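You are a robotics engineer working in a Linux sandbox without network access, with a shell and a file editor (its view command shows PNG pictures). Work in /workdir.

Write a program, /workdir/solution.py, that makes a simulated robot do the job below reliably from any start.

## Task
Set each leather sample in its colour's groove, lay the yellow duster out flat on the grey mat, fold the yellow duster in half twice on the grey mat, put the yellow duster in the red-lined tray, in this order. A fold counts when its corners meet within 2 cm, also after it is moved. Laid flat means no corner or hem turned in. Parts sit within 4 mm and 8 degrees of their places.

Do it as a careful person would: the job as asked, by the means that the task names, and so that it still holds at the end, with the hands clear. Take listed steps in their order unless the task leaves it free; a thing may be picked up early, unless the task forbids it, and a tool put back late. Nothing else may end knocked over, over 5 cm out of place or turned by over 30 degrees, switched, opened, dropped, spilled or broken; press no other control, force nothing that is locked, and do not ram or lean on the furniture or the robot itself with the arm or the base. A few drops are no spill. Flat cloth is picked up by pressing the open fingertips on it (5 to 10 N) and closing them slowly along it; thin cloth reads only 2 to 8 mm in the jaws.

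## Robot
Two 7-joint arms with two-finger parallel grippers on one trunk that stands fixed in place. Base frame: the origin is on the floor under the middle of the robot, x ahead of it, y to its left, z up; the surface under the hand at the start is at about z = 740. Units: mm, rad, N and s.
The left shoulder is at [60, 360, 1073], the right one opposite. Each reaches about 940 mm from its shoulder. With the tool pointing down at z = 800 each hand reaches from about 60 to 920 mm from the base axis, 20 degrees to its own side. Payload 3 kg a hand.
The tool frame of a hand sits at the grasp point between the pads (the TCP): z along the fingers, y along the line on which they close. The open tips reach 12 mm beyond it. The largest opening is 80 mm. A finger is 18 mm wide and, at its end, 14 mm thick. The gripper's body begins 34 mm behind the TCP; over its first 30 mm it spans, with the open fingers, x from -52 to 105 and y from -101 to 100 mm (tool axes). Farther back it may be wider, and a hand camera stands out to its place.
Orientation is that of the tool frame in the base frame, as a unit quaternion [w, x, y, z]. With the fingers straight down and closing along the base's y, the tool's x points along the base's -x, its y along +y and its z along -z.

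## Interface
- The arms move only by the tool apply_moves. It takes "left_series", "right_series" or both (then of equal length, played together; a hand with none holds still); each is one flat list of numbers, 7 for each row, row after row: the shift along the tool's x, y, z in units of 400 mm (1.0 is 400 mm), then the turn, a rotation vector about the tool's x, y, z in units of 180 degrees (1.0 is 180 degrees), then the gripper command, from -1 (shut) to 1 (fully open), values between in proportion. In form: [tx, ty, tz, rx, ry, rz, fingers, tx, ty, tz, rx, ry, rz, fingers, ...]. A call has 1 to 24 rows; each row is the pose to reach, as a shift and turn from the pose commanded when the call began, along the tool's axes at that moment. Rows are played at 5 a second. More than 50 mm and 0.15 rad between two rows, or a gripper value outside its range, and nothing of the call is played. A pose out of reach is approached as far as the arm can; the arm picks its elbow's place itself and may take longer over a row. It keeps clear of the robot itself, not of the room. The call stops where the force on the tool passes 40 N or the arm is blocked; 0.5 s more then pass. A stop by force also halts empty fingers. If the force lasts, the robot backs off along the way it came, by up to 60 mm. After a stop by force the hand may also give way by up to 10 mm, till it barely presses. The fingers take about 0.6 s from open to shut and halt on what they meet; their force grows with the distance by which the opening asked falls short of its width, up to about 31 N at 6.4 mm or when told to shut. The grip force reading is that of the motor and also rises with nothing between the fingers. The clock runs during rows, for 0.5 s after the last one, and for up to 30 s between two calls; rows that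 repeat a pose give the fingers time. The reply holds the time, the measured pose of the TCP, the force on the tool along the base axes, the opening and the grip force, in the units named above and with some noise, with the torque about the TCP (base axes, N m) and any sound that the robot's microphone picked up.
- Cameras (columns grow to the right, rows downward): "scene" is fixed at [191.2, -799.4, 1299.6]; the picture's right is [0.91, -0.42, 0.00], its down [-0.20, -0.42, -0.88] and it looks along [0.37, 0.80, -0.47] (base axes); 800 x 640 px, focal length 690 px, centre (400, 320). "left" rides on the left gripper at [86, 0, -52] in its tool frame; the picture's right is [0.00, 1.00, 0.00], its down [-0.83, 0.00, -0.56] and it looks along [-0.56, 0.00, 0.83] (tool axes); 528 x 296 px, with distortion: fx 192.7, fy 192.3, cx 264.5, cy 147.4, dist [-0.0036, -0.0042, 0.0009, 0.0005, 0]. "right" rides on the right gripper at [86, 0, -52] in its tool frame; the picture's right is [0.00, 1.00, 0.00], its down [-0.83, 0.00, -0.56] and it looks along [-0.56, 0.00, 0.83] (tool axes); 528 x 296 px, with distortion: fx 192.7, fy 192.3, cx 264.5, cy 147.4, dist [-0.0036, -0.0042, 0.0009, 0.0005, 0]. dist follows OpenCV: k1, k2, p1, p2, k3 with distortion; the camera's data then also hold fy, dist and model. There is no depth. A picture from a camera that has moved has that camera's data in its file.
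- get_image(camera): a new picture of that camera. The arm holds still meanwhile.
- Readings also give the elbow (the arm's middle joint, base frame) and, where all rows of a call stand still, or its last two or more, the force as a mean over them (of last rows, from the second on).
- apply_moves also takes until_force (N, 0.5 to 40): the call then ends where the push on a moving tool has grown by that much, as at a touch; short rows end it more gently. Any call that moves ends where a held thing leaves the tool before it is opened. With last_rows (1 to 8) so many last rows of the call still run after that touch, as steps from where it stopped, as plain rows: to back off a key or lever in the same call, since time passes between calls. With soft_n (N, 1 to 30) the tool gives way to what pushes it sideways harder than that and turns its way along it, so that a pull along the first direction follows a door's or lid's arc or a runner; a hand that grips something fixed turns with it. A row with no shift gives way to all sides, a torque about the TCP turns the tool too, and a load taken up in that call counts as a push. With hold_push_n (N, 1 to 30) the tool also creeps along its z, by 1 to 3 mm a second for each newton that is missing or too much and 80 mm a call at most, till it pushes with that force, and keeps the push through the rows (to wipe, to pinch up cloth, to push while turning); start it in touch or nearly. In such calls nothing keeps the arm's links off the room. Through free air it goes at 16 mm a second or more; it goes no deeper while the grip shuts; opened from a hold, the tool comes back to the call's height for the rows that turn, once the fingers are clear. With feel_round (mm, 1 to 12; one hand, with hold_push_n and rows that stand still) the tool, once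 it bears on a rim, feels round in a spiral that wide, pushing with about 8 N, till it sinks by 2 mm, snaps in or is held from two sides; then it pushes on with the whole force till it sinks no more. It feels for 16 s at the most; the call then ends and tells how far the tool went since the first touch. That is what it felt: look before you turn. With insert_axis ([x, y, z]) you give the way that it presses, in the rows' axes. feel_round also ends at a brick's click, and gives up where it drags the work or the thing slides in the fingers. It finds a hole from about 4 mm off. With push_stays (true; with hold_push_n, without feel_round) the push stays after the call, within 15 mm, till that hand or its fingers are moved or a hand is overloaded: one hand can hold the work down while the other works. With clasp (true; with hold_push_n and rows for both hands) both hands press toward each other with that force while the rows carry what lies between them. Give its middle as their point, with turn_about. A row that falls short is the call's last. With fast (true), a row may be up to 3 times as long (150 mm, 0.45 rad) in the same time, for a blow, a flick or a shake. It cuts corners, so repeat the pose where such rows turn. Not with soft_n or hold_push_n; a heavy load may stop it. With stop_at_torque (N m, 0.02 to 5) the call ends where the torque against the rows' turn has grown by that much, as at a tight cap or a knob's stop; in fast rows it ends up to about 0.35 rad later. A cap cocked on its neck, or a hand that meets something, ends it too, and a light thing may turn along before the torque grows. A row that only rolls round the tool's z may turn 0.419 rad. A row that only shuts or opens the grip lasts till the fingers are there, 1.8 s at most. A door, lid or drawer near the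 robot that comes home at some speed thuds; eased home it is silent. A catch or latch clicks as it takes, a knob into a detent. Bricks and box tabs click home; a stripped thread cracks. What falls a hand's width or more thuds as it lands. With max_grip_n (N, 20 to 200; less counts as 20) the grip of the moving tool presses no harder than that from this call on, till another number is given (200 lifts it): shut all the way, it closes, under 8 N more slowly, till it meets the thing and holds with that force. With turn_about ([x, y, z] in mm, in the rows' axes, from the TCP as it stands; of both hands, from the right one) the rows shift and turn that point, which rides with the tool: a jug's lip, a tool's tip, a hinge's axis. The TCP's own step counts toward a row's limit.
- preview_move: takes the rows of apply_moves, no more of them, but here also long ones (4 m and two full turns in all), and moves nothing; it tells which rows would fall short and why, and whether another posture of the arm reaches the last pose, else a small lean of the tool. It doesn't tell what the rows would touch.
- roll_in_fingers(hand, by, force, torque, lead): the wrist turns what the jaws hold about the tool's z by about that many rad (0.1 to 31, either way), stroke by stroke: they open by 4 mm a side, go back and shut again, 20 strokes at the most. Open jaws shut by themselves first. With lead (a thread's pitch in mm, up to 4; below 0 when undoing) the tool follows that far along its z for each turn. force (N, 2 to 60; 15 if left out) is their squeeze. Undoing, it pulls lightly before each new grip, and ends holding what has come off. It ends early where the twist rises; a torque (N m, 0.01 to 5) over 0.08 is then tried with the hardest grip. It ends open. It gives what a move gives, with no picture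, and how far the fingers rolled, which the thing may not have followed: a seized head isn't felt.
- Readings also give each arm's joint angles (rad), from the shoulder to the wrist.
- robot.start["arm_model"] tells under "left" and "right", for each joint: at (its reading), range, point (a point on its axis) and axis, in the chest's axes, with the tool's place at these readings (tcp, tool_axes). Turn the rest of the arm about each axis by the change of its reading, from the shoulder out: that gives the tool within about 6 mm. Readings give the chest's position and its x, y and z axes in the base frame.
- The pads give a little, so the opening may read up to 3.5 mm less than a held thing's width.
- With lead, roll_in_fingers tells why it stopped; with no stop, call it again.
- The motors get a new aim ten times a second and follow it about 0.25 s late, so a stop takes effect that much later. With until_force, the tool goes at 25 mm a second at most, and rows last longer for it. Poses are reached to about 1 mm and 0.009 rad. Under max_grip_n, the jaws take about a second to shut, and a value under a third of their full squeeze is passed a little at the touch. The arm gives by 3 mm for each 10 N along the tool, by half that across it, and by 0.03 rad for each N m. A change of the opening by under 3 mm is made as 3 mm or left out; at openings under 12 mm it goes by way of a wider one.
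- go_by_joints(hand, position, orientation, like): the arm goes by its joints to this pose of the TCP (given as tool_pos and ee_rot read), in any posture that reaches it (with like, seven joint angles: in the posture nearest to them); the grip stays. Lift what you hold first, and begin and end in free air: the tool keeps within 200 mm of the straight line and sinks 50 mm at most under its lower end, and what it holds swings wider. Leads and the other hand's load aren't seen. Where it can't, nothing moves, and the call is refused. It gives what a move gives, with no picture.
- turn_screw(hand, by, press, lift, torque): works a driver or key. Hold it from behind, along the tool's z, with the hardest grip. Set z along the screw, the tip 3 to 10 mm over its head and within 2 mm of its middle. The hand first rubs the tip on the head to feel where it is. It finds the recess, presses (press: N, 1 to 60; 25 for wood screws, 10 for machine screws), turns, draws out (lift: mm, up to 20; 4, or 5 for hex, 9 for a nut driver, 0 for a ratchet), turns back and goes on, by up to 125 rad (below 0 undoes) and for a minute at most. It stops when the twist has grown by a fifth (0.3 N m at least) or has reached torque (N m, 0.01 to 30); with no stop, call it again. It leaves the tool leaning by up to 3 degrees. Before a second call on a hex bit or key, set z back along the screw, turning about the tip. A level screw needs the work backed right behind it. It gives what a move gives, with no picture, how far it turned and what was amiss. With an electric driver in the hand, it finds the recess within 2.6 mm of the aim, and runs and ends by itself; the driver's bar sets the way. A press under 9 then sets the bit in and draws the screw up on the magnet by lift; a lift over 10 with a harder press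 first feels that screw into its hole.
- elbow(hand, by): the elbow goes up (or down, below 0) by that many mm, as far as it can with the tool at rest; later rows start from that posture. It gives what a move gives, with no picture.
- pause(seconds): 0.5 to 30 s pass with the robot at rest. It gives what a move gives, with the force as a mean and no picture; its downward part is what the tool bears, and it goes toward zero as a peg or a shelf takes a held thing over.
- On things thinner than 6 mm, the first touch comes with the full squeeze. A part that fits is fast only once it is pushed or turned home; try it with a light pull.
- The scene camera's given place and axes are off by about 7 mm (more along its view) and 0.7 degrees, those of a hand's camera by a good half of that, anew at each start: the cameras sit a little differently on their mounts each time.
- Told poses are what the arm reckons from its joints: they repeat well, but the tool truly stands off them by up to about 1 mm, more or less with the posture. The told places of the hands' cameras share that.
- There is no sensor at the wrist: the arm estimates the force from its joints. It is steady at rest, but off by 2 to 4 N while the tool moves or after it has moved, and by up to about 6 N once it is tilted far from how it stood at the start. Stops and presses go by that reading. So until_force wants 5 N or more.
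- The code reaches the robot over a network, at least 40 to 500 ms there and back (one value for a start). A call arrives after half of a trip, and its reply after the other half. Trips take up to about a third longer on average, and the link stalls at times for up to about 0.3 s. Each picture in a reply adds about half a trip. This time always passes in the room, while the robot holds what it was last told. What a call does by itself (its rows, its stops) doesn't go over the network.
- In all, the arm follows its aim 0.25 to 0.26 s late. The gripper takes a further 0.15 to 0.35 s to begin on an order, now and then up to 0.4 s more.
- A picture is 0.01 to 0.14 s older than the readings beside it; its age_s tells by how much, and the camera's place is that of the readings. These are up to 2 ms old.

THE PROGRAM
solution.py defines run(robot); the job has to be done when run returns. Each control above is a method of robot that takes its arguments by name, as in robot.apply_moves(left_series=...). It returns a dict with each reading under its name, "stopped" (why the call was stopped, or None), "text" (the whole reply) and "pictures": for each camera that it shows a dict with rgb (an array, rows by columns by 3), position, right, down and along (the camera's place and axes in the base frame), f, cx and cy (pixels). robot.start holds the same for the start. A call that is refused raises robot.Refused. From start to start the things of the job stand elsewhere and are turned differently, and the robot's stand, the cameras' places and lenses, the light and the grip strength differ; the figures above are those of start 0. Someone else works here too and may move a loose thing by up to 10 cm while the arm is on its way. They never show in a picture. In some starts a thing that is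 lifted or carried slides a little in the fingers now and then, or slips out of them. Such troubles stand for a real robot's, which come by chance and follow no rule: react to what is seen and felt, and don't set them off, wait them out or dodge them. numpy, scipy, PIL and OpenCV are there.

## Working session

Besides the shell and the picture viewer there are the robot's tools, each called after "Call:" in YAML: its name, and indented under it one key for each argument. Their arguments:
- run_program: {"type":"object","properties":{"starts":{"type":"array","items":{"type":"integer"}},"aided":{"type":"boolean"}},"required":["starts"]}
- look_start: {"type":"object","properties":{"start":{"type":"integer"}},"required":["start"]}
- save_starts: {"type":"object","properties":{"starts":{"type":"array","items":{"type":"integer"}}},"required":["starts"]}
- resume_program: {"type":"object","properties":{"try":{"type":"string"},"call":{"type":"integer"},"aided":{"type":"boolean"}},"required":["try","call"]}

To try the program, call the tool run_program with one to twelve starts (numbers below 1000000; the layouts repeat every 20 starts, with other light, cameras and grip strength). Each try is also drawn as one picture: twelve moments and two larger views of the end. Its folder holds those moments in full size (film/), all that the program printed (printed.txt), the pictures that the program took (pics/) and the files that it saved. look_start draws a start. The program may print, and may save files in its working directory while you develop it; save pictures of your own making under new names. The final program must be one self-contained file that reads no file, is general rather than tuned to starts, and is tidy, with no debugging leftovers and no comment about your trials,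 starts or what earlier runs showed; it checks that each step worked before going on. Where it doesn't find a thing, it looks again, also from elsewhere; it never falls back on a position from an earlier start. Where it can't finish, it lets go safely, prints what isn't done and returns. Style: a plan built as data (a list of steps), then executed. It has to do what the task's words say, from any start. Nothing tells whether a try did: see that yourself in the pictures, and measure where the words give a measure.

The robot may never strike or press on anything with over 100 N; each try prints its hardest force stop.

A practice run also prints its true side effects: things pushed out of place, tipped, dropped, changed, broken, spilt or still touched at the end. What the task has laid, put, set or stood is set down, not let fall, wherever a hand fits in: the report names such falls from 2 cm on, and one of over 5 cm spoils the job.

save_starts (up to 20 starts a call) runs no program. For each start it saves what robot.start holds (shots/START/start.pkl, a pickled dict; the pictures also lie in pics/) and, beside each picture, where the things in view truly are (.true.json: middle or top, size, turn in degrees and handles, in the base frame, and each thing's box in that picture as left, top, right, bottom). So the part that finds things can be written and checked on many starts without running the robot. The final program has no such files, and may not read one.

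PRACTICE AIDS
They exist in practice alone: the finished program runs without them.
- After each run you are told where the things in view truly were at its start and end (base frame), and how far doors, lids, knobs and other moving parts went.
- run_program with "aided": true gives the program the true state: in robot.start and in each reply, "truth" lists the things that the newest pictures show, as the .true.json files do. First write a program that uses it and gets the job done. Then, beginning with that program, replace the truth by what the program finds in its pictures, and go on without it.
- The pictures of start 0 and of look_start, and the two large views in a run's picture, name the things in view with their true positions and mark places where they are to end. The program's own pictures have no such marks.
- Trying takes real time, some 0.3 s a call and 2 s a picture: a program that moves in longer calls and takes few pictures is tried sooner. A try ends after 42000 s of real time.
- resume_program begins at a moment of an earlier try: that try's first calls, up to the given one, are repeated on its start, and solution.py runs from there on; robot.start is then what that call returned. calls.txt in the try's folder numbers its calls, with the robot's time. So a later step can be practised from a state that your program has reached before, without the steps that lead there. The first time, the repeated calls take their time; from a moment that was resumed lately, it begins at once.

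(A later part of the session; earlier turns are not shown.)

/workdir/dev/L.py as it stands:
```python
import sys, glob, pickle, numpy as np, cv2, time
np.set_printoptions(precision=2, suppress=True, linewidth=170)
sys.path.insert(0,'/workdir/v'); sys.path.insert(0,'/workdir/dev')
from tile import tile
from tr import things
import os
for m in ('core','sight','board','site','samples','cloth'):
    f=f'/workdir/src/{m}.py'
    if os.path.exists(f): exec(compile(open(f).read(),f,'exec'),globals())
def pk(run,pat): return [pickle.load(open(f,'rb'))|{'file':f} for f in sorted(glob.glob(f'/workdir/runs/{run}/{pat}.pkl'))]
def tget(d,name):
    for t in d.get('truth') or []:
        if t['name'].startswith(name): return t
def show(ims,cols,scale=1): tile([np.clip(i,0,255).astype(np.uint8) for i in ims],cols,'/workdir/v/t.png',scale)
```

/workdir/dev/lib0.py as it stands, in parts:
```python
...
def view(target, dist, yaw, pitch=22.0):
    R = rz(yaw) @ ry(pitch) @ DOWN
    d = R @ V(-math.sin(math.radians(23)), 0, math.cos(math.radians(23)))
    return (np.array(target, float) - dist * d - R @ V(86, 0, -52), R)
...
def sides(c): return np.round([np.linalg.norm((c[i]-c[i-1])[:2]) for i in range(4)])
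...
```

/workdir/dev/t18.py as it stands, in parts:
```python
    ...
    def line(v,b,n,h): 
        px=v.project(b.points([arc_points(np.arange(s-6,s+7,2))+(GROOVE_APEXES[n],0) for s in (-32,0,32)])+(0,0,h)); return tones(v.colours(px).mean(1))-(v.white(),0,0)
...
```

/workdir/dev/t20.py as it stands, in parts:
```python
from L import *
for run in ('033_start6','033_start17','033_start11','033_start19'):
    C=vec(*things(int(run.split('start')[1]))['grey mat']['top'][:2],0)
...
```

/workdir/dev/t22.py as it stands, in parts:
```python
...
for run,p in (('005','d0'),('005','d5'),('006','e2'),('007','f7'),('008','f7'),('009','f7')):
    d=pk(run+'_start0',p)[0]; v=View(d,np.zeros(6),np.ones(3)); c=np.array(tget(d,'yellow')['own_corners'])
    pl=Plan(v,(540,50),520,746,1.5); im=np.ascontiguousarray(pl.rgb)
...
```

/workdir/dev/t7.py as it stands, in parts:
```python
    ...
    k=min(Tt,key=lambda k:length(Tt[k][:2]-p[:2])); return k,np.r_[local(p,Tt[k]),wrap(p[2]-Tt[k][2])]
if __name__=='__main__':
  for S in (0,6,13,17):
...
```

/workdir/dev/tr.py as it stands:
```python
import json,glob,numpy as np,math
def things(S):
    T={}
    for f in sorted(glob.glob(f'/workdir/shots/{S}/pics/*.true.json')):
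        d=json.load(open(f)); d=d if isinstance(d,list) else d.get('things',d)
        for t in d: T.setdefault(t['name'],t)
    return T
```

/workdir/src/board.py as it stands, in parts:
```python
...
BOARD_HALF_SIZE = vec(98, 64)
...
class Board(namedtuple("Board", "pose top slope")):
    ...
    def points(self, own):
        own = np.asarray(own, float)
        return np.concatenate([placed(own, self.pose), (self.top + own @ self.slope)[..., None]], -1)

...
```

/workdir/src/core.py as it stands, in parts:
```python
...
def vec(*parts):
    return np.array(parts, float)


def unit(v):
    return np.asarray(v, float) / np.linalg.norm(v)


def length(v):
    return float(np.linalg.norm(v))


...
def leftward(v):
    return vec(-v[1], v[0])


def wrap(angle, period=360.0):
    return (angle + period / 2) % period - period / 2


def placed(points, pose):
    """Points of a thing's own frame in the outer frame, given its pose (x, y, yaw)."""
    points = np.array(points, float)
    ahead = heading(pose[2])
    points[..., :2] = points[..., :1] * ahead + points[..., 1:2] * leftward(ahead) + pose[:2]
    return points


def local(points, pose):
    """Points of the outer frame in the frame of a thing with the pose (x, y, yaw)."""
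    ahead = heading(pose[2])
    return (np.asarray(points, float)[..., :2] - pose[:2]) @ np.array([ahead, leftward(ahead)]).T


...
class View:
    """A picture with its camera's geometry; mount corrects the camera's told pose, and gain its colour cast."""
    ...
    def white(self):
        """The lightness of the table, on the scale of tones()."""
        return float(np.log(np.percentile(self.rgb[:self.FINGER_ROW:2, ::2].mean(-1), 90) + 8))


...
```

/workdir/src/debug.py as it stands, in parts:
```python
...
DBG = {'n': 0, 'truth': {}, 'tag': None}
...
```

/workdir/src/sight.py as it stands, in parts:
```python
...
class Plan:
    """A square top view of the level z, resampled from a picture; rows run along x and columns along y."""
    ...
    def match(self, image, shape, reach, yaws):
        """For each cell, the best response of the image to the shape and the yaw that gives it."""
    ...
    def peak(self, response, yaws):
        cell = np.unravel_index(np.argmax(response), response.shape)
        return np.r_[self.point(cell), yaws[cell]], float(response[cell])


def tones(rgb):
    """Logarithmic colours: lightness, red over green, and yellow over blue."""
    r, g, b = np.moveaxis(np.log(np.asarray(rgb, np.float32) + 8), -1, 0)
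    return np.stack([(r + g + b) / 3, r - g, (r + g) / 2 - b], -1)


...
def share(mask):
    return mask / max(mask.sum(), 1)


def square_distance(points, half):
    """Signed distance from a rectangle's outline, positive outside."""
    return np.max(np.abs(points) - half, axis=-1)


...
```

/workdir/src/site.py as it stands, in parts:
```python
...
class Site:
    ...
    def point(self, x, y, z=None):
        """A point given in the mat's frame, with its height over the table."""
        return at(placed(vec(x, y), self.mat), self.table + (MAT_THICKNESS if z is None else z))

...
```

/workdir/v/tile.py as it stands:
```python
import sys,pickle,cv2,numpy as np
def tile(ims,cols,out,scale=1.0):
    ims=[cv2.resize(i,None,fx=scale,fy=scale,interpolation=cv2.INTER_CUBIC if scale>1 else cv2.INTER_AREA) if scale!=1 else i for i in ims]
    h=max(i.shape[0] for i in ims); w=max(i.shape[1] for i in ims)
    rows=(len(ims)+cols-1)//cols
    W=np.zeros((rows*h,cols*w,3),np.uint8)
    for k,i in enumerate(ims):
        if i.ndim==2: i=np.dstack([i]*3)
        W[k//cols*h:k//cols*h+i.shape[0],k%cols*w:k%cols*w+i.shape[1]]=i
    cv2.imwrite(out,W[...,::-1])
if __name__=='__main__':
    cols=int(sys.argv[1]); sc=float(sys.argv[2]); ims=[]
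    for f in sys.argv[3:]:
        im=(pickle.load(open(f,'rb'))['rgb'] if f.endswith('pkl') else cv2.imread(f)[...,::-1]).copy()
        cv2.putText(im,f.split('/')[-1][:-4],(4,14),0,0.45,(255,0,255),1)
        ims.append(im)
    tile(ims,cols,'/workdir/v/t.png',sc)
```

View /workdir/v/t.png

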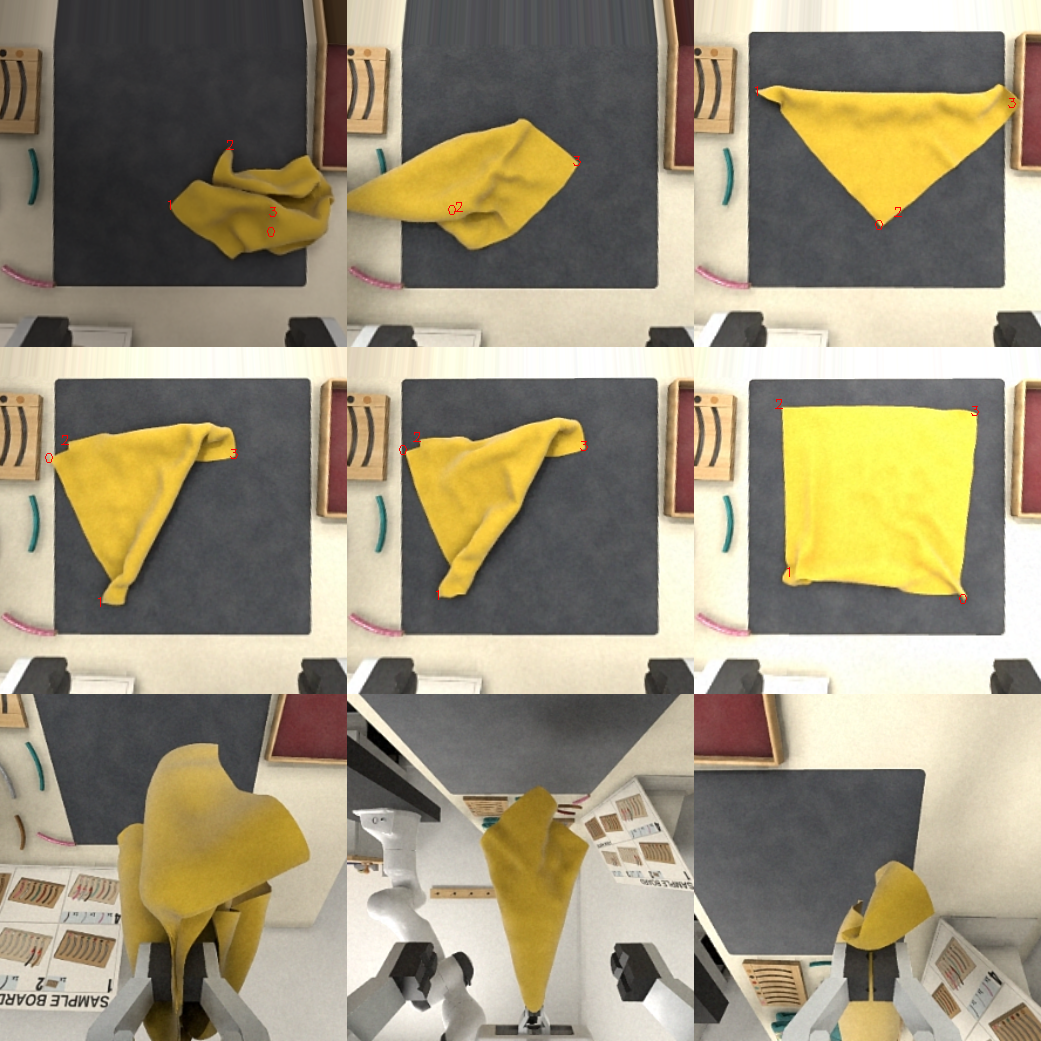

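```bash
cd /workdir/dev; cat > t23.py <<'E'
from L import *
ims=[]
for S in range(20):
    T=things(S); C=vec(*T['grey mat']['top'][:2]); B=T['grooved sample board']; R=T['red-lined tray']
    sq=np.array([(1,1),(1,-1),(-1,-1),(-1,1)])
    b=placed(sq*BOARD_HALF_SIZE,vec(*B['centre'][:2],B['yaw']))-C; r=placed(sq*100,vec(*R['centre'][:2],R['yaw']))-C
    b=b[np.argsort(-b[:,1])[:2]]; r=r[np.argsort(r[:,1])[:2]]
    print(S,C,'board',b[np.argsort(b[:,0])].astype(int).tolist(),'tray',r[np.argsort(r[:,0])].astype(int).tolist())
E
python3 t23.py; grep -h -A0 'T \|\[\[' ../runs/01[6-9]_start0/printed.txt ../runs/020_start0/printed.txt | cut -c1-210 | tail -32; cat e15.py e16.py | cut -c1-200
```

```text
0 [517.  60.] board [[-167, -212], [-39, -217]] tray [[-185, 209], [14, 202]]
1 [567.  60.] board [[-198, -221], [-70, -221]] tray [[-197, 230], [3, 230]]
2 [517.  10.] board [[-173, -145], [-47, -165]] tray [[-185, 204], [14, 197]]
3 [567.  10.] board [[-177, -219], [-49, -210]] tray [[-179, 205], [20, 212]]
4 [ 517. -140.] board [[-183, -219], [-55, -212]] tray [[-182, 223], [18, 223]]
5 [567.  10.] board [[-179, -118], [-53, -138]] tray [[-177, 197], [22, 204]]
6 [467. -90.] board [[-202, -141], [-75, -119]] tray [[-181, 197], [18, 194]]
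7 [467.  10.] board [[-161, -220], [-33, -220]] tray [[-191, 225], [8, 222]]
8 [617.  10.] board [[-197, -138], [-76, -96]] tray [[-186, 230], [13, 227]]
9 [467.  10.] board [[-192, -214], [-64, -214]] tray [[-181, 199], [18, 196]]
10 [467.  10.] board [[-160, -214], [-32, -211]] tray [[-199, 215], [1, 215]]
11 [517. -40.] board [[-182, -214], [-54, -221]] tray [[-199, 231], [1, 231]]
12 [467.  60.] board [[-198, -135], [-76, -98]] tray [[-186, 213], [12, 227]]
13 [467. -40.] board [[-153, -128], [-29, -161]] tray [[-204, 220], [-5, 206]]
14 [567. -90.] board [[-200, -222], [-72, -213]] tray [[-190, 200], [9, 197]]
15 [567. -90.] board [[-144, -216], [-16, -221]] tray [[-187, 233], [13, 233]]
16 [567. -40.] board [[-178, -202], [-52, -222]] tray [[-202, 230], [-3, 206]]
17 [567.  10.] board [[-204, -145], [-83, -103]] tray [[-176, 208], [22, 226]]
18 [567. -40.] board [[-184, -214], [-56, -214]] tray [[-188, 225], [11, 228]]
19 [517.  60.] board [[-139, -204], [-12, -221]] tray [[-178, 210], [22, 210]]
 T ([[521.0, 207.0, 757.0], [507.0, -61.0, 749.0], [461.0, -84.0, 743.0], [464.0, 200.0, 742.0]], 0.42, 775.0)
 T ([[487.0, 212.0, 746.0], [507.0, -62.0, 749.0], [461.0, -85.0, 743.0], [464.0, 200.0, 743.0]], 0.43, 774.0)
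bz T ([[487.0, 213.0, 745.0], [507.0, -62.0, 749.0], [461.0, -85.0, 743.0], [464.0, 200.0, 743.0]], 0.44, 775.0)
--
z T ([[570.0, 219.0, 747.0], [628.0, -64.0, 743.0], [394.0, -114.0, 743.0], [344.0, 159.0, 743.0]], 0.79, 771.0)
--
r0 hang (array([[306., 208., 993.],
--
r0 [[641.0, 198.0, 744.0], [647.0, -89.0, 743.0], [381.0, -99.0, 743.0], [371.0, 189.0, 743.0]] [270. 287. 266. 288.] 768.0 0.91 197.4
r1 hang (array([[745., 216., 775.],
--
r1 [[659.0, 200.0, 744.0], [641.0, -93.0, 743.0], [377.0, -77.0, 743.0], [369.0, 213.0, 743.0]] [290. 294. 264. 290.] 756.0 0.96 229.5
r2 hang (array([[ 304.,  208.,  994.],
--
r2 [[662.0, 206.0, 745.0], [612.0, -86.0, 743.0], [380.0, -100.0, 743.0], [369.0, 192.0, 743.0]] [293. 296. 232. 292.] 768.0 0.92 262.3
--
r3 hang (array([[757., 201., 757.],
--
r3 [[665.0, 194.0, 743.0], [640.0, -102.0, 743.0], [378.0, -85.0, 743.0], [408.0, 201.0, 743.0]] [257. 297. 263. 288.] 757.0 0.91 298.7
z T ([[665.0, 194.0, 743.0], [640.0, -102.0, 743.0], [378.0, -85.0, 743.0], [408.0, 201.0, 743.0]], 0.91, 757.0)
--
s [[678.0, 212.0, 746.0], [675.0, -84.0, 743.0], [380.0, -78.0, 743.0], [385.0, 210.0, 743.0]] [293. 296. 295. 288.] 753.0 1.0 174.9
z T ([[678.0, 212.0, 746.0], [675.0, -84.0, 743.0], [380.0, -78.0, 743.0], [385.0, 210.0, 743.0]], 1.0, 753.0)
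r0 [[674.0, 206.0, 743.0], [681.0, -82.0, 743.0], [407.0, -88.0, 743.0], [404.0, 205.0, 743.0]] [270. 288. 274. 293.] 757.0 0.97 209.9
s0 [[652.0, 196.0, 746.0], [641.0, -99.0, 743.0], [346.0, -90.0, 743.0], [356.0, 206.0, 743.0]] [296. 295. 295. 296.] 750.0 1.0 220.1
z0 T ([[652.0, 196.0, 746.0], [641.0, -99.0, 743.0], [346.0, -90.0, 743.0], [356.0, 206.0, 743.0]], 1.0, 750.0)
r1 [[637.0, 206.0, 746.0], [627.0, -91.0, 743.0], [343.0, -82.0, 743.0], [349.0, 198.0, 743.0]] [288. 297. 284. 280.] 757.0 0.98 255.1
s1 [[680.0, 204.0, 745.0], [689.0, -93.0, 743.0], [393.0, -103.0, 743.0], [386.0, 188.0, 743.0]] [294. 297. 296. 291.] 752.0 1.0 265.5
z1 T ([[680.0, 204.0, 745.0], [689.0, -93.0, 743.0], [393.0, -103.0, 743.0], [386.0, 188.0, 743.0]], 1.0, 752.0)
r2 [[671.0, 207.0, 743.0], [678.0, -83.0, 743.0], [406.0, -92.0, 743.0], [404.0, 199.0, 743.0]] [267. 290. 272. 291.] 757.0 0.97 303.2
s2 [[649.0, 202.0, 747.0], [645.0, -96.0, 743.0], [349.0, -94.0, 743.0], [352.0, 201.0, 743.0]] [297. 298. 296. 295.] 750.0 1.0 313.5
z2 T ([[649.0, 202.0, 747.0], [645.0, -96.0, 743.0], [349.0, -94.0, 743.0], [352.0, 201.0, 743.0]], 1.0, 750.0)
def run(robot):
    b = Bot(robot); sync(b); t0=time.time(); rng=np.random.default_rng(1)
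    b.look('left'); sync(b)
    b.play({'left':[(V(520,260,850),down(-90))], 'right':[(V(520,-200,850),down(90))]})
    for k in range(25):
        s=('left','right')[k%2]; o=(44,52,60,68,78)[k%5]
        c,_,_=tc(b); i,j=(0,3) if s=='left' else (1,2)
        d=unit(flat(c[j]-c[i])); out=V(d[1],-d[0],0)*(1 if s=='left' else -1)
        a=148+rng.uniform(-45,25); P=c[i]+a*d-18*out
        ok=nip1(b,s,P,out,o,tag='p%02d'%k,hover=35); w=b.width(s)
        c2,top,_=tc(b)
        zt=spread(b,s,min(80,o+12)); c3,top3,op=tc(b)
        print(k,s[0],'o',o,'a %.0f'%a,'zt',b.zt,'w',w,'far moved %.0f near %.0f'%((c2[i]-c[i])@d,-(c2[j]-c[j])@d),'top',top,'| zt',zt,'len %.0f'%np.linalg.norm(c3[i]-c3[j]),'top',top3,op)
    oview(b,'z'); print(time.time()-t0)
def run(robot):
    b = Bot(robot); sync(b); t0=time.time()
    b.look('left'); sync(b)
    b.play({'left':[(V(520,260,850),down(-90))], 'right':[(V(520,-200,850),down(90))]})
    for k in range(4):
        c,_,_=tc(b)
        if not lay_round(b,c,*((0,1),(3,2))[k%2],'r%d'%k): break
    oview(b,'z'); print(time.time()-t0)
```

```bash
cd /workdir; for r in 021 022 023 024 025 026 027 028; do echo == $r; grep -v '^ ' runs/${r}_start0/printed.txt | cut -c1-160 | head -14; done; cat dev/e19.py dev/e20.py dev/e21.py | cut -c1-180
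```

```text
== 021
hang [[390, 209, 758], [395, -87, 759], [395, -86, 756], [390, 204, 763]] [  7.   3. 296. 290. 295. 291.] 906.0 0.09 205.6
laid [[440, 209, 743], [445, -89, 747], [440, -86, 747], [442, 206, 744]] [  4.   6. 298. 292. 295. 295.] 765.0 0.48 209.7
fold1 [[440, 209, 743], [446, -89, 746], [441, -86, 747], [443, 206, 744]] [  4.   6. 298. 292. 295. 295.] 754.0 0.51 212.3
z1 T ([[440.0, 209.0, 743.0], [446.0, -89.0, 746.0], [441.0, -86.0, 747.0], [443.0, 206.0, 744.0]], 0.51, 754.0)
755.9 1.8
pinched [[441, 209, 743], [448, -88, 752], [443, -71, 749], [441, 186, 745]] [ 23.  18. 297. 257. 280. 274.] 766.0 0.48 225.9
hang [[520, 76, 747], [514, -69, 754], [451, -71, 757], [444, -54, 768]] [152.  63. 145.  21. 163.  73.] 907.0 0.21 230.0
laid [[518, 78, 743], [518, -67, 756], [435, -10, 753], [442, -6, 753]] [114. 101. 146.   8. 121.  97.] 788.0 0.25 234.3
z2 T ([[518.0, 78.0, 743.0], [518.0, -67.0, 756.0], [432.0, -9.0, 753.0], [442.0, -4.0, 754.0]], 0.27, 787.0)
fold2 [[518, 78, 743], [518, -67, 756], [432, -9, 753], [442, -4, 754]] [112. 104. 146.  11. 123.  99.] 787.0 0.27 240.6
129.59895181655884
== 022
zt 757.7
758.0 1.9
pinched [[440, 209, 743], [447, -89, 751], [432, -68, 745], [434, 184, 744]] [ 26.  26. 298. 252. 277. 273.] 764.0 0.5 237.9
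757.1 2.4
pinched [[451, 207, 743], [458, -87, 751], [445, -69, 748], [447, 183, 745]] [ 24.  22. 294. 252. 276. 270.] 769.0 0.48 247.0
D 125.80335169071829
hang [[501, -1, 743], [501, -18, 743], [453, -67, 759], [460, -42, 764]] [62. 70. 17. 26. 83. 52.] 908.0 0.11 253.0
laid [[512, 14, 743], [504, -12, 743], [453, -15, 743], [456, -1, 750]] [58. 51. 27. 16. 66. 50.] 772.0 0.25 258.0
fold2 [[512, 14, 743], [504, -12, 742], [450, -11, 743], [455, 2, 752]] [59. 54. 27. 17. 67. 52.] 767.0 0.27 260.7
z2 T ([[512.0, 14.0, 743.0], [504.0, -12.0, 742.0], [450.0, -11.0, 743.0], [455.0, 2.0, 752.0]], 0.27, 767.0)
100.1692054271698
== 023
zt 757.7
pushed [[440, 209, 743], [447, -89, 750], [444, -83, 750], [446, 200, 744]] [ 11.   7. 298. 283. 292. 289.] 753.0 0.51 231.8
757.0 2.6
pinched [[425, 191, 743], [432, -74, 747], [430, -69, 747], [430, 183, 745]] [ 10.   5. 265. 252. 260. 257.] 766.0 0.48 238.6
756.0 2.2
pinched [[432, 191, 743], [441, -75, 747], [440, -70, 747], [437, 183, 745]] [ 10.   5. 266. 253. 261. 258.] 770.0 0.46 247.3
D 128.20715924437002
hang [[439, -57, 756], [447, -87, 759], [445, -86, 763], [453, -64, 769]] [20.  5. 31. 24. 30. 26.] 907.0 0.09 253.0
laid [[446, -19, 744], [442, -20, 746], [443, -18, 747], [448, -3, 742]] [16.  2.  5. 17.  4. 18.] 776.0 0.25 257.3
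fold2 [[446, -17, 745], [443, -18, 748], [442, -12, 749], [448, -3, 742]] [14.  6.  4. 13.  8. 17.] 769.0 0.26 260.0
z2 T ([[446.0, -17.0, 745.0], [443.0, -18.0, 748.0], [442.0, -12.0, 749.0], [448.0, -3.0, 742.0]], 0.26, 769.0)
103.48030877113342
== 024
MISS 10.7
23.307834148406982
== 025
756.4 10.7
pinched [[446, -20, 746], [443, -21, 748], [442, -12, 749], [448, -4, 742]] [17.  9.  4. 12.  9. 19.] 767.0 0.24 277.2
hang [[484, 160, 743], [478, 154, 754], [402, 220, 779], [394, 280, 777]] [154. 104.  14.  61. 108. 153.] 925.0 0.12 282.2
laid [[466, 199, 745], [479, 205, 765], [389, 292, 765], [372, 290, 753]] [131. 125.  25.  21. 122. 137.] 792.0 0.27 287.6
tray [[468, 201, 744], [481, 207, 763], [389, 292, 765], [373, 292, 753]] [132. 125.  24.  20. 122. 138.] 789.0 0.29 291.7
64.6077389717102
== 026
756.5 1.9
pinched [[446, -17, 745], [443, -19, 748], [448, -12, 748], [448, -3, 742]] [14.  9.  5. 11.  6. 18.] 770.0 0.26 279.0
hang [[452, 16, 745], [515, 20, 772], [513, 14, 794], [466, 43, 744]] [30. 23. 69. 74. 78. 61.] 938.0 0.14 281.9
laid [[343, 310, 770], [396, 327, 763], [377, 311, 750], [341, 357, 751]] [51. 28. 56. 58. 39. 64.] 810.0 0.24 290.8
tray [[343, 308, 766], [381, 325, 754], [366, 307, 745], [341, 356, 751]] [50. 25. 43. 55. 31. 51.] 792.0 0.26 296.5
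68.02597069740295
== 027
755.5 1.9
pinched [[448, -18, 745], [444, -19, 747], [442, -13, 748], [449, -4, 742]] [14.  6.  5. 13.  8. 17.] 773.0 0.24 278.6
hang [[450, -4, 746], [501, 9, 782], [505, -10, 807], [456, 16, 744]] [21. 32. 64. 84. 82. 59.] 935.0 0.15 281.4
laid [[333, 315, 768], [406, 332, 758], [390, 275, 745], [344, 340, 756]] [30. 61. 76. 80. 73. 63.] 811.0 0.26 290.1
tray [[334, 317, 768], [404, 332, 760], [390, 273, 745], [344, 340, 754]] [29. 62. 72. 82. 75. 61.] 791.0 0.28 295.9
68.12611889839172
== 028
755.5 2.1
pinched [[447, -19, 745], [443, -20, 747], [442, -14, 748], [449, -4, 742]] [15.  6.  5. 14.  8. 18.] 771.0 0.24 279.5
hang [[449, -5, 746], [499, 6, 783], [505, -11, 809], [455, 15, 744]] [21. 32. 63. 86. 85. 59.] 937.0 0.15 282.4
laid [[327, 322, 769], [364, 322, 763], [383, 288, 745], [340, 342, 764]] [24. 43. 37. 72. 70. 31.] 782.0 0.26 291.3
tray [[327, 324, 770], [360, 323, 761], [378, 288, 745], [340, 343, 764]] [24. 42. 34. 69. 67. 28.] 774.0 0.28 297.0
69.00769519805908
def run(robot):
    b = Bot(robot); sync(b); t0=time.time()
    b.look('left'); sync(b)
    if fold2(b,tc(b)[0],back=16): oview(b,'z2')
    print(time.time()-t0)
def run(robot):
    b = Bot(robot); sync(b); t0=time.time()
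    b.look('left'); sync(b)
    transfer(b,V(590,55,0),V(-1,0,0))
    print(time.time()-t0)
def run(robot):
    b = Bot(robot); sync(b); t0=time.time()
    b.look('left'); sync(b)
    D=fold2(b,tc(b)[0],back=26)
    if D:
        regrasp(b,V(517+55+16,60,0),D); carry(b,D)
    print(time.time()-t0)
```

```bash
cd /workdir; cat runs/029_start0/printed.txt runs/030_start0/printed.txt | cut -c1-160; ls runs/030_start0/*.pkl | xargs -n1 basename | tr '\n' ' '; cd dev; cat > t24.py <<'E'
from L import *
ims=[np.asarray(pk('030_start0',p)[0]['rgb']) for p in ('cp','cl0','cr0','cl3','cr3','t')]
show(ims,2,1)
E
python3 t24.py
```

```text
757.0 1.9
756.6 2.1
pinched [[436, 194, 743], [447, -79, 750], [445, -73, 751], [441, 185, 745]] [ 10.   6. 273. 258. 267. 264.] 769.0 0.47 245.9
D 137.7045249795234
hang [[419, 72, 745], [413, 48, 743], [381, 119, 759], [396, 118, 762]] [54. 80. 25. 15. 62. 74.] 905.0 0.11 252.2
laid [[422, 50, 743], [410, 30, 743], [443, 128, 743], [450, 115, 754]] [ 72. 103.  23.  18.  81.  95.] 776.0 0.27 256.6
fold2 [[423, 50, 743], [409, 30, 743], [441, 129, 743], [448, 116, 754]] [ 71. 104.  24.  18.  81.  95.] 775.0 0.28 259.1
[np.float64(755.5), np.float64(756.1)]
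1.9 2.2
regrasp [[423, 50, 743], [409, 30, 743], [441, 127, 743], [448, 113, 753]] [ 69. 102.  24.  19.  79.  92.] 775.0 0.27 270.5
hang [[464, 46, 747], [446, 35, 748], [475, 121, 787], [476, 119, 791]] [86. 99. 21.  5. 86. 99.] 933.0 0.09 273.9
laid [[314, 337, 765], [316, 339, 777], [356, 433, 746], [369, 436, 754]] [114. 107.  12.  16. 106. 113.] 781.0 0.27 282.4
[487.4 296.5 767.4]
tray [[315, 337, 765], [316, 339, 778], [356, 433, 746], [368, 436, 753]] [113. 107.  13.  14. 106. 113.] 781.0 0.29 289.1
170.54906368255615
757.0 2.4
756.7 3.0
pinched [[435, 190, 744], [444, -72, 748], [445, -67, 749], [444, 179, 745]] [ 14.   5. 262. 246. 257. 251.] 776.0 0.46 247.3
D 131.3032868878436
hang [[408, 134, 758], [377, 129, 758], [385, 117, 760], [405, 121, 767]] [16. 15. 31. 22. 29. 30.] 907.0 0.1 253.5
laid [[444, 134, 746], [440, 132, 750], [437, 122, 746], [465, 124, 742]] [24. 11.  6. 28. 14. 27.] 777.0 0.25 257.8
fold2 [[444, 134, 746], [439, 132, 751], [436, 121, 746], [464, 123, 743]] [23. 12.  7. 28. 15. 28.] 777.0 0.25 260.2
[np.float64(755.9), np.float64(756.2)]
2.2 2.4
regrasp [[442, 134, 746], [442, 135, 749], [438, 126, 745], [464, 124, 742]] [24. 11.  3. 26.  9. 26.] 779.0 0.25 272.2
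hang [[495, 132, 785], [464, 126, 788], [465, 120, 788], [488, 115, 793]] [20.  6. 32. 24. 32. 27.] 933.0 0.09 275.6
laid [[356, 441, 748], [356, 442, 750], [357, 438, 750], [373, 429, 744]] [21.  4.  2. 19.  4. 22.] 780.0 0.25 284.0
[486.1 300.2 767.7]
tray [[356, 441, 749], [357, 442, 750], [357, 437, 750], [374, 429, 744]] [22.  5.  2. 20.  4. 22.] 776.0 0.26 289.9
180.15337562561035
c_s.pkl cl0.pkl cl3.pkl cp.pkl cr0.pkl cr3.pkl d_s.pkl dl0.pkl dr0.pkl t.pkl 
```

View /workdir/v/t.png

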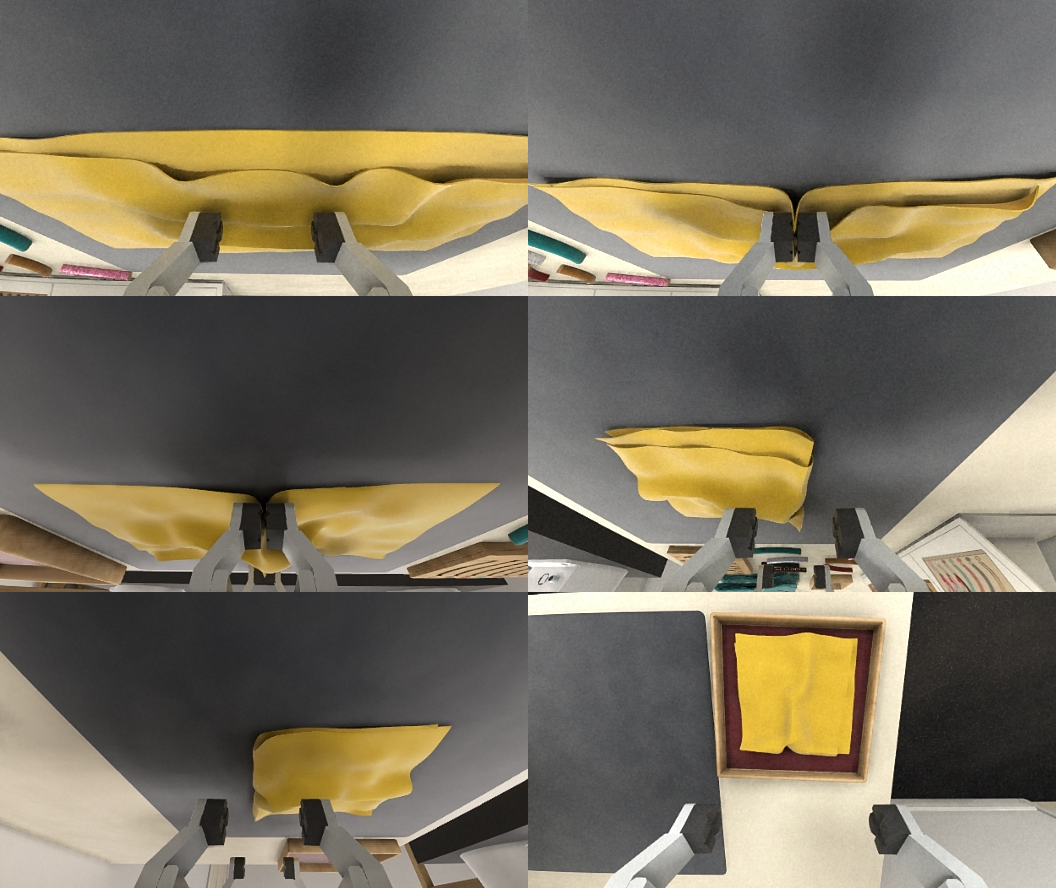

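```bash
cd /workdir/src; cat > shape.py <<'E'


# ---------------------------------------------------------------- seeing: duster and tray

DUSTER_SIDE = 298.0
TRAY_HALF_SIZE, TRAY_WALL, TRAY_FLOOR, TRAY_HEIGHT = 100.0, 6.0, 4.0, 24.0


class Corner(namedtuple("Corner", "tip hems runs blunt")):
    """A corner of an outline: the ways of its two edges, how far each runs straight, and how much its tip lacks."""

    @property
    def angle(self):
        return math.degrees(math.acos(np.clip(self.hems[0] @ self.hems[1], -1, 1)))

    def edge_toward(self, point):
        """Which of the two edges leads toward the point."""
        return int(np.argmax(np.array(self.hems) @ (point[:2] - self.tip)))

    def inward(self, edge):
        """The direction from that edge into the cloth."""
        return leftward(self.hems[edge]) * (1 if edge == 0 else -1)


class Outline:
    """The duster's silhouette from above, as points 2 mm apart, counter-clockwise."""

    SPACING = 2.0

    def __init__(self, border, whole):
        walked = np.r_[0, np.cumsum(np.linalg.norm(np.diff(border, axis=0, append=border[:1]), axis=1))]
        steps = np.arange(0, walked[-1], self.SPACING)
        self.points = np.stack([np.interp(steps, walked[:-1], border[:, i]) for i in (0, 1)], -1)
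        self.whole = whole
        moments = cv2.moments(self.points.astype(np.float32))
        self.middle = vec(moments["m10"], moments["m01"]) / moments["m00"]
        self.cover = moments["m00"] / DUSTER_SIDE ** 2

    def farthest(self, direction):
        return self.points[np.argmax(self.points @ direction[:2])]

    def corner(self, near, reach=60.0):
        """The corner at the outline's point nearest to near, from lines along the next reach mm on both sides."""
        index = np.argmin(np.linalg.norm(self.points - near[:2], axis=1))
        lines, runs = [], []
        for sense in (1, -1):
            ahead = np.roll(self.points, -index, axis=0)[::sense][:len(self.points) // 2]
            part = ahead[min(5, len(ahead) - 3):round(reach / self.SPACING)]
            way = np.linalg.svd(part - part.mean(0))[2][0]
            lines.append((part.mean(0), way * np.sign(way @ (part[-1] - part[0]))))
            runs.append(self.straight_run(ahead[3:]))
        (first, first_way), (second, second_way) = lines
        tip = self.points[index]
        if abs(first_way @ second_way) < 0.8:
            tip = first + first_way * ((second - first) @ leftward(second_way)) / (first_way @ leftward(second_way))
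        return Corner(tip, (first_way, second_way), runs, np.linalg.norm(self.points - tip, axis=1).min())

    @staticmethod
    def straight_run(points):
        """How far the points follow a nearly straight line from the first."""
        run = 0.0
        for count in range(6, len(points), 3):
            chord = points[count] - points[0]
            if np.abs((points[:count] - points[0]) @ leftward(unit(chord))).max() > 3 + length(chord) / 25:
                break
            run = length(chord)
        return run

    def box(self):
        """The pose, within 45 degrees of the base's axes, and the size of the tightest rectangle round the outline."""
        yaw = wrap(cv2.minAreaRect(self.points.astype(np.float32))[2], 90)
        own = local(self.points, vec(0, 0, yaw))
        return np.r_[placed((own.max(0) + own.min(0)) / 2, vec(0, 0, yaw)), yaw], np.ptp(own, axis=0)

    def box_corners(self):
        """The outline's corners by their place: {(x sign, y sign): Corner}."""
        yaw = self.box()[0][2]
        return {signs: self.corner(self.farthest(placed(signs, vec(0, 0, yaw))), 80)
                for signs in ((1, 1), (-1, 1), (-1, -1), (1, -1))}


def trace_duster(view, z):
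    """The outline of the duster in a view, taken at the level z, or None."""
    plan = Plan(view, view.eye, 1200, z, 1.5)
    _, red, yellow = np.moveaxis(tones(plan.rgb), -1, 0)
    strength = np.where(plan.seen & (red > -0.15), yellow - 1.5 * np.maximum(red, 0.1), 0)
    labels, count = ndimage.label(ndimage.binary_opening(strength > 0.36, iterations=2))
    sizes = np.bincount(labels.ravel())[1:] * plan.scale ** 2
    if count == 0 or sizes.max() < 3000:
        return None
    cloth = ndimage.binary_fill_holes(labels == 1 + np.argmax(sizes))
    cloth = ndimage.binary_dilation(cloth, iterations=4, mask=strength > 0.36)
    # On the dark mat the true edge lies where the colour is half way, which is farther in.
    shine = plan.rgb[..., :2].mean(-1) - plan.rgb[..., 2]
    cloth &= (shine > 0.5 * ndimage.maximum_filter(shine, 7)) | ndimage.binary_erosion(cloth, iterations=3)
    border = max(cv2.findContours(cloth.astype(np.uint8), cv2.RETR_EXTERNAL, cv2.CHAIN_APPROX_NONE)[0], key=len)
    border = ndimage.gaussian_filter1d(plan.point(border[:, 0, ::-1]), 1.0, axis=0, mode="wrap")
    return Outline(border, plan.seen[ndimage.binary_dilation(cloth, iterations=3)].all())


def spot_tray(view, table):
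    """The pose of the tray with the red lining, or None."""
    plan = Plan(view, view.eye, 1200, table + TRAY_FLOOR, 2.5)
    light, red, yellow = np.moveaxis(tones(plan.rgb), -1, 0)
    lining = plan.seen & (red > 0.38) & (yellow < red - 0.05) & (light < view.white() - 0.7)

    def shape(points):
        distance = square_distance(points, TRAY_HALF_SIZE - TRAY_WALL)
        return share((distance < 0) & (distance > -20)) - share((distance > 0) & (distance < 12))

    pose, score = plan.peak(*plan.match(lining, shape, 160, range(-45, 45, 2)))
    spot_tray.info = score  #DBG
    return pose if score > 0.4 else None
E
cd ../dev; sed -i "s/'samples','cloth'/'samples','shape','cloth'/" L.py; cat > t25.py <<'E'
from L import *
ims=[]
def draw(v,o,mid,c=None,cs=()):
    pl=Plan(v,mid,520,744,1.5); im=np.ascontiguousarray(pl.rgb); P=lambda q:tuple(int(x) for x in ((q[:2]-pl.origin)/1.5)[::-1])
    for q in o.points[::2]: cv2.circle(im,P(q),0,(0,0,255))
    for k in cs:
        for h,r in zip(k.hems,k.runs): cv2.line(im,P(k.tip),P(k.tip+h*r),(255,0,255))
    if c is not None:
        for i,q in enumerate(c): cv2.putText(im,str(i),(P(q)[0]-4,P(q)[1]+4),0,0.45,(255,0,0),1)
    return im
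if __name__=='__main__':
  for run,p in (('005','d0'),('005','d5'),('006','e2'),('009','f7'),('019','z'),('020','z'),('020','z2'),('021','z1'),('023','z2')):
    try: d=pk(run+'_start0',p)[0]
    except IndexError: continue
    v=View(d,np.zeros(6),np.ones(3)); c=np.array(tget(d,'yellow')['own_corners']); t=time.time(); o=trace_duster(v,744); t=time.time()-t
    bc=o.box_corners(); print(run,p,'%.2f %.2f'%(t,o.cover),o.whole,*o.box(),[(int(k.angle),int(k.blunt),np.array(k.runs).astype(int).tolist()) for k in bc.values()],spot_tray(v,740),'%.2f'%spot_tray.info)
    ims.append(draw(v,o,(540,50),c,bc.values()))
  show(ims,3,1)
  for run in ('033_start6','033_start17','033_start11','033_start19'):
    for d in pk(run,'00[0-2]*'):
        v=View(d,np.zeros(6),np.ones(3)); o=trace_duster(v,750); print(run,spot_tray(v,740),'%.2f'%spot_tray.info,things(int(run[9:]))['red-lined tray']['centre'],o and (o.whole,round(o.cover,2),o.middle))
E
python3 t25.py
```

```text
005 d0 0.14 0.28 True [588.   167.12  -4.  ] [159.16 241.41] [(111, 10, [28, 52]), (99, 3, [46, 52]), (75, 1, [40, 34]), (79, 10, [98, 16])] [437.2 360.9  -3. ] 0.71
005 d5 0.09 0.42 True [575.53 -39.55  25.37] [168.31 359.29] [(86, 6, [103, 153]), (126, 0, [313, 93]), (37, 9, [11, 16]), (33, 0, [157, 14])] [436.2 371.2  -3. ] 0.76
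006 e2 0.09 0.47 True [428.44  87.69  41.56] [278.74 285.72] [(44, 29, [35, 272]), (75, 8, [52, 33]), (45, 7, [29, 46]), (95, 0, [275, 259])] [437.9 370.5  -3. ] 0.77
009 f7 0.09 0.84 True [508.01  62.42  -2.55] [281.23 292.62] [(96, 0, [22, 263]), (86, 6, [284, 263]), (89, 1, [257, 282]), (85, 2, [176, 22])] [438.3 374.9  -1. ] 0.78
019 z 0.10 0.88 True [517.84  58.65  -4.81] [277.49 299.62] [(89, 3, [252, 287]), (91, 3, [291, 248]), (79, 4, [265, 291]), (93, 2, [287, 263])] [436.8 379.7  -1. ] 0.58
020 z 0.11 0.96 False [531.03  67.1   -0.28] [296.45 297.64] [(87, 0, [285, 287]), (93, 5, [276, 284]), (92, 2, [284, 281]), (88, 5, [289, 280])] [437.2 378.7  -1. ] 0.58
020 z2 0.09 0.96 False [504.67  56.78  -0.48] [290.29 300.15] [(88, 0, [285, 289]), (88, 2, [287, 281]), (90, 1, [278, 285]), (91, 3, [292, 275])] [437.2 380.2  -1. ] 0.56
021 z1 0.09 0.49 True [514.42  62.32   0.05] [151.38 296.97] [(89, 1, [139, 287]), (93, 1, [287, 138]), (90, 2, [138, 287]), (87, 1, [291, 136])] [437.2 374.3  -3. ] 0.58
023 z2 0.09 0.24 True [515.81  62.8    2.36] [150.77 154.97] [(87, 3, [93, 135]), (86, 10, [28, 70]), (92, 0, [140, 134]), (86, 5, [139, 138])] [436.3 381.   -1. ] 0.56
033_start6 [381.1 207.5  -1. ] 0.57 [387.0, 206.0, 752.0] (np.True_, 0.18, array([643.95, 250.2 ]))
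033_start6 [383.4 212.2  -3. ] 0.73 [387.0, 206.0, 752.0] (np.False_, 0.16, array([627.53, 251.47]))
033_start6 None 0.00 [387.0, 206.0, 752.0] None
033_start17 [476.1 331.9   7. ] 0.74 [481.0, 327.0, 752.0] (np.False_, 0.14, array([719.48, 323.91]))
033_start17 [475.9 334.2   7. ] 0.75 [481.0, 327.0, 752.0] (np.False_, 0.15, array([724.69, 324.1 ]))
033_start17 None 0.00 [481.0, 327.0, 752.0] None
033_start11 [414.2 290.5  -1. ] 0.82 [418.0, 291.0, 752.0] (np.False_, 0.24, array([666.47, 299.23]))
033_start11 [415.5 290.2   1. ] 0.79 [418.0, 291.0, 752.0] (np.False_, 0.21, array([653.02, 295.92]))
033_start11 None 0.01 [418.0, 291.0, 752.0] None
033_start19 [437.7 372.3  -1. ] 0.75 [439.0, 370.0, 752.0] (np.False_, 0.26, array([667.28, 367.49]))
033_start19 [435.7 372.5  -1. ] 0.79 [439.0, 370.0, 752.0] (np.False_, 0.22, array([650.34, 360.83]))
033_start19 None 0.01 [439.0, 370.0, 752.0] None
```

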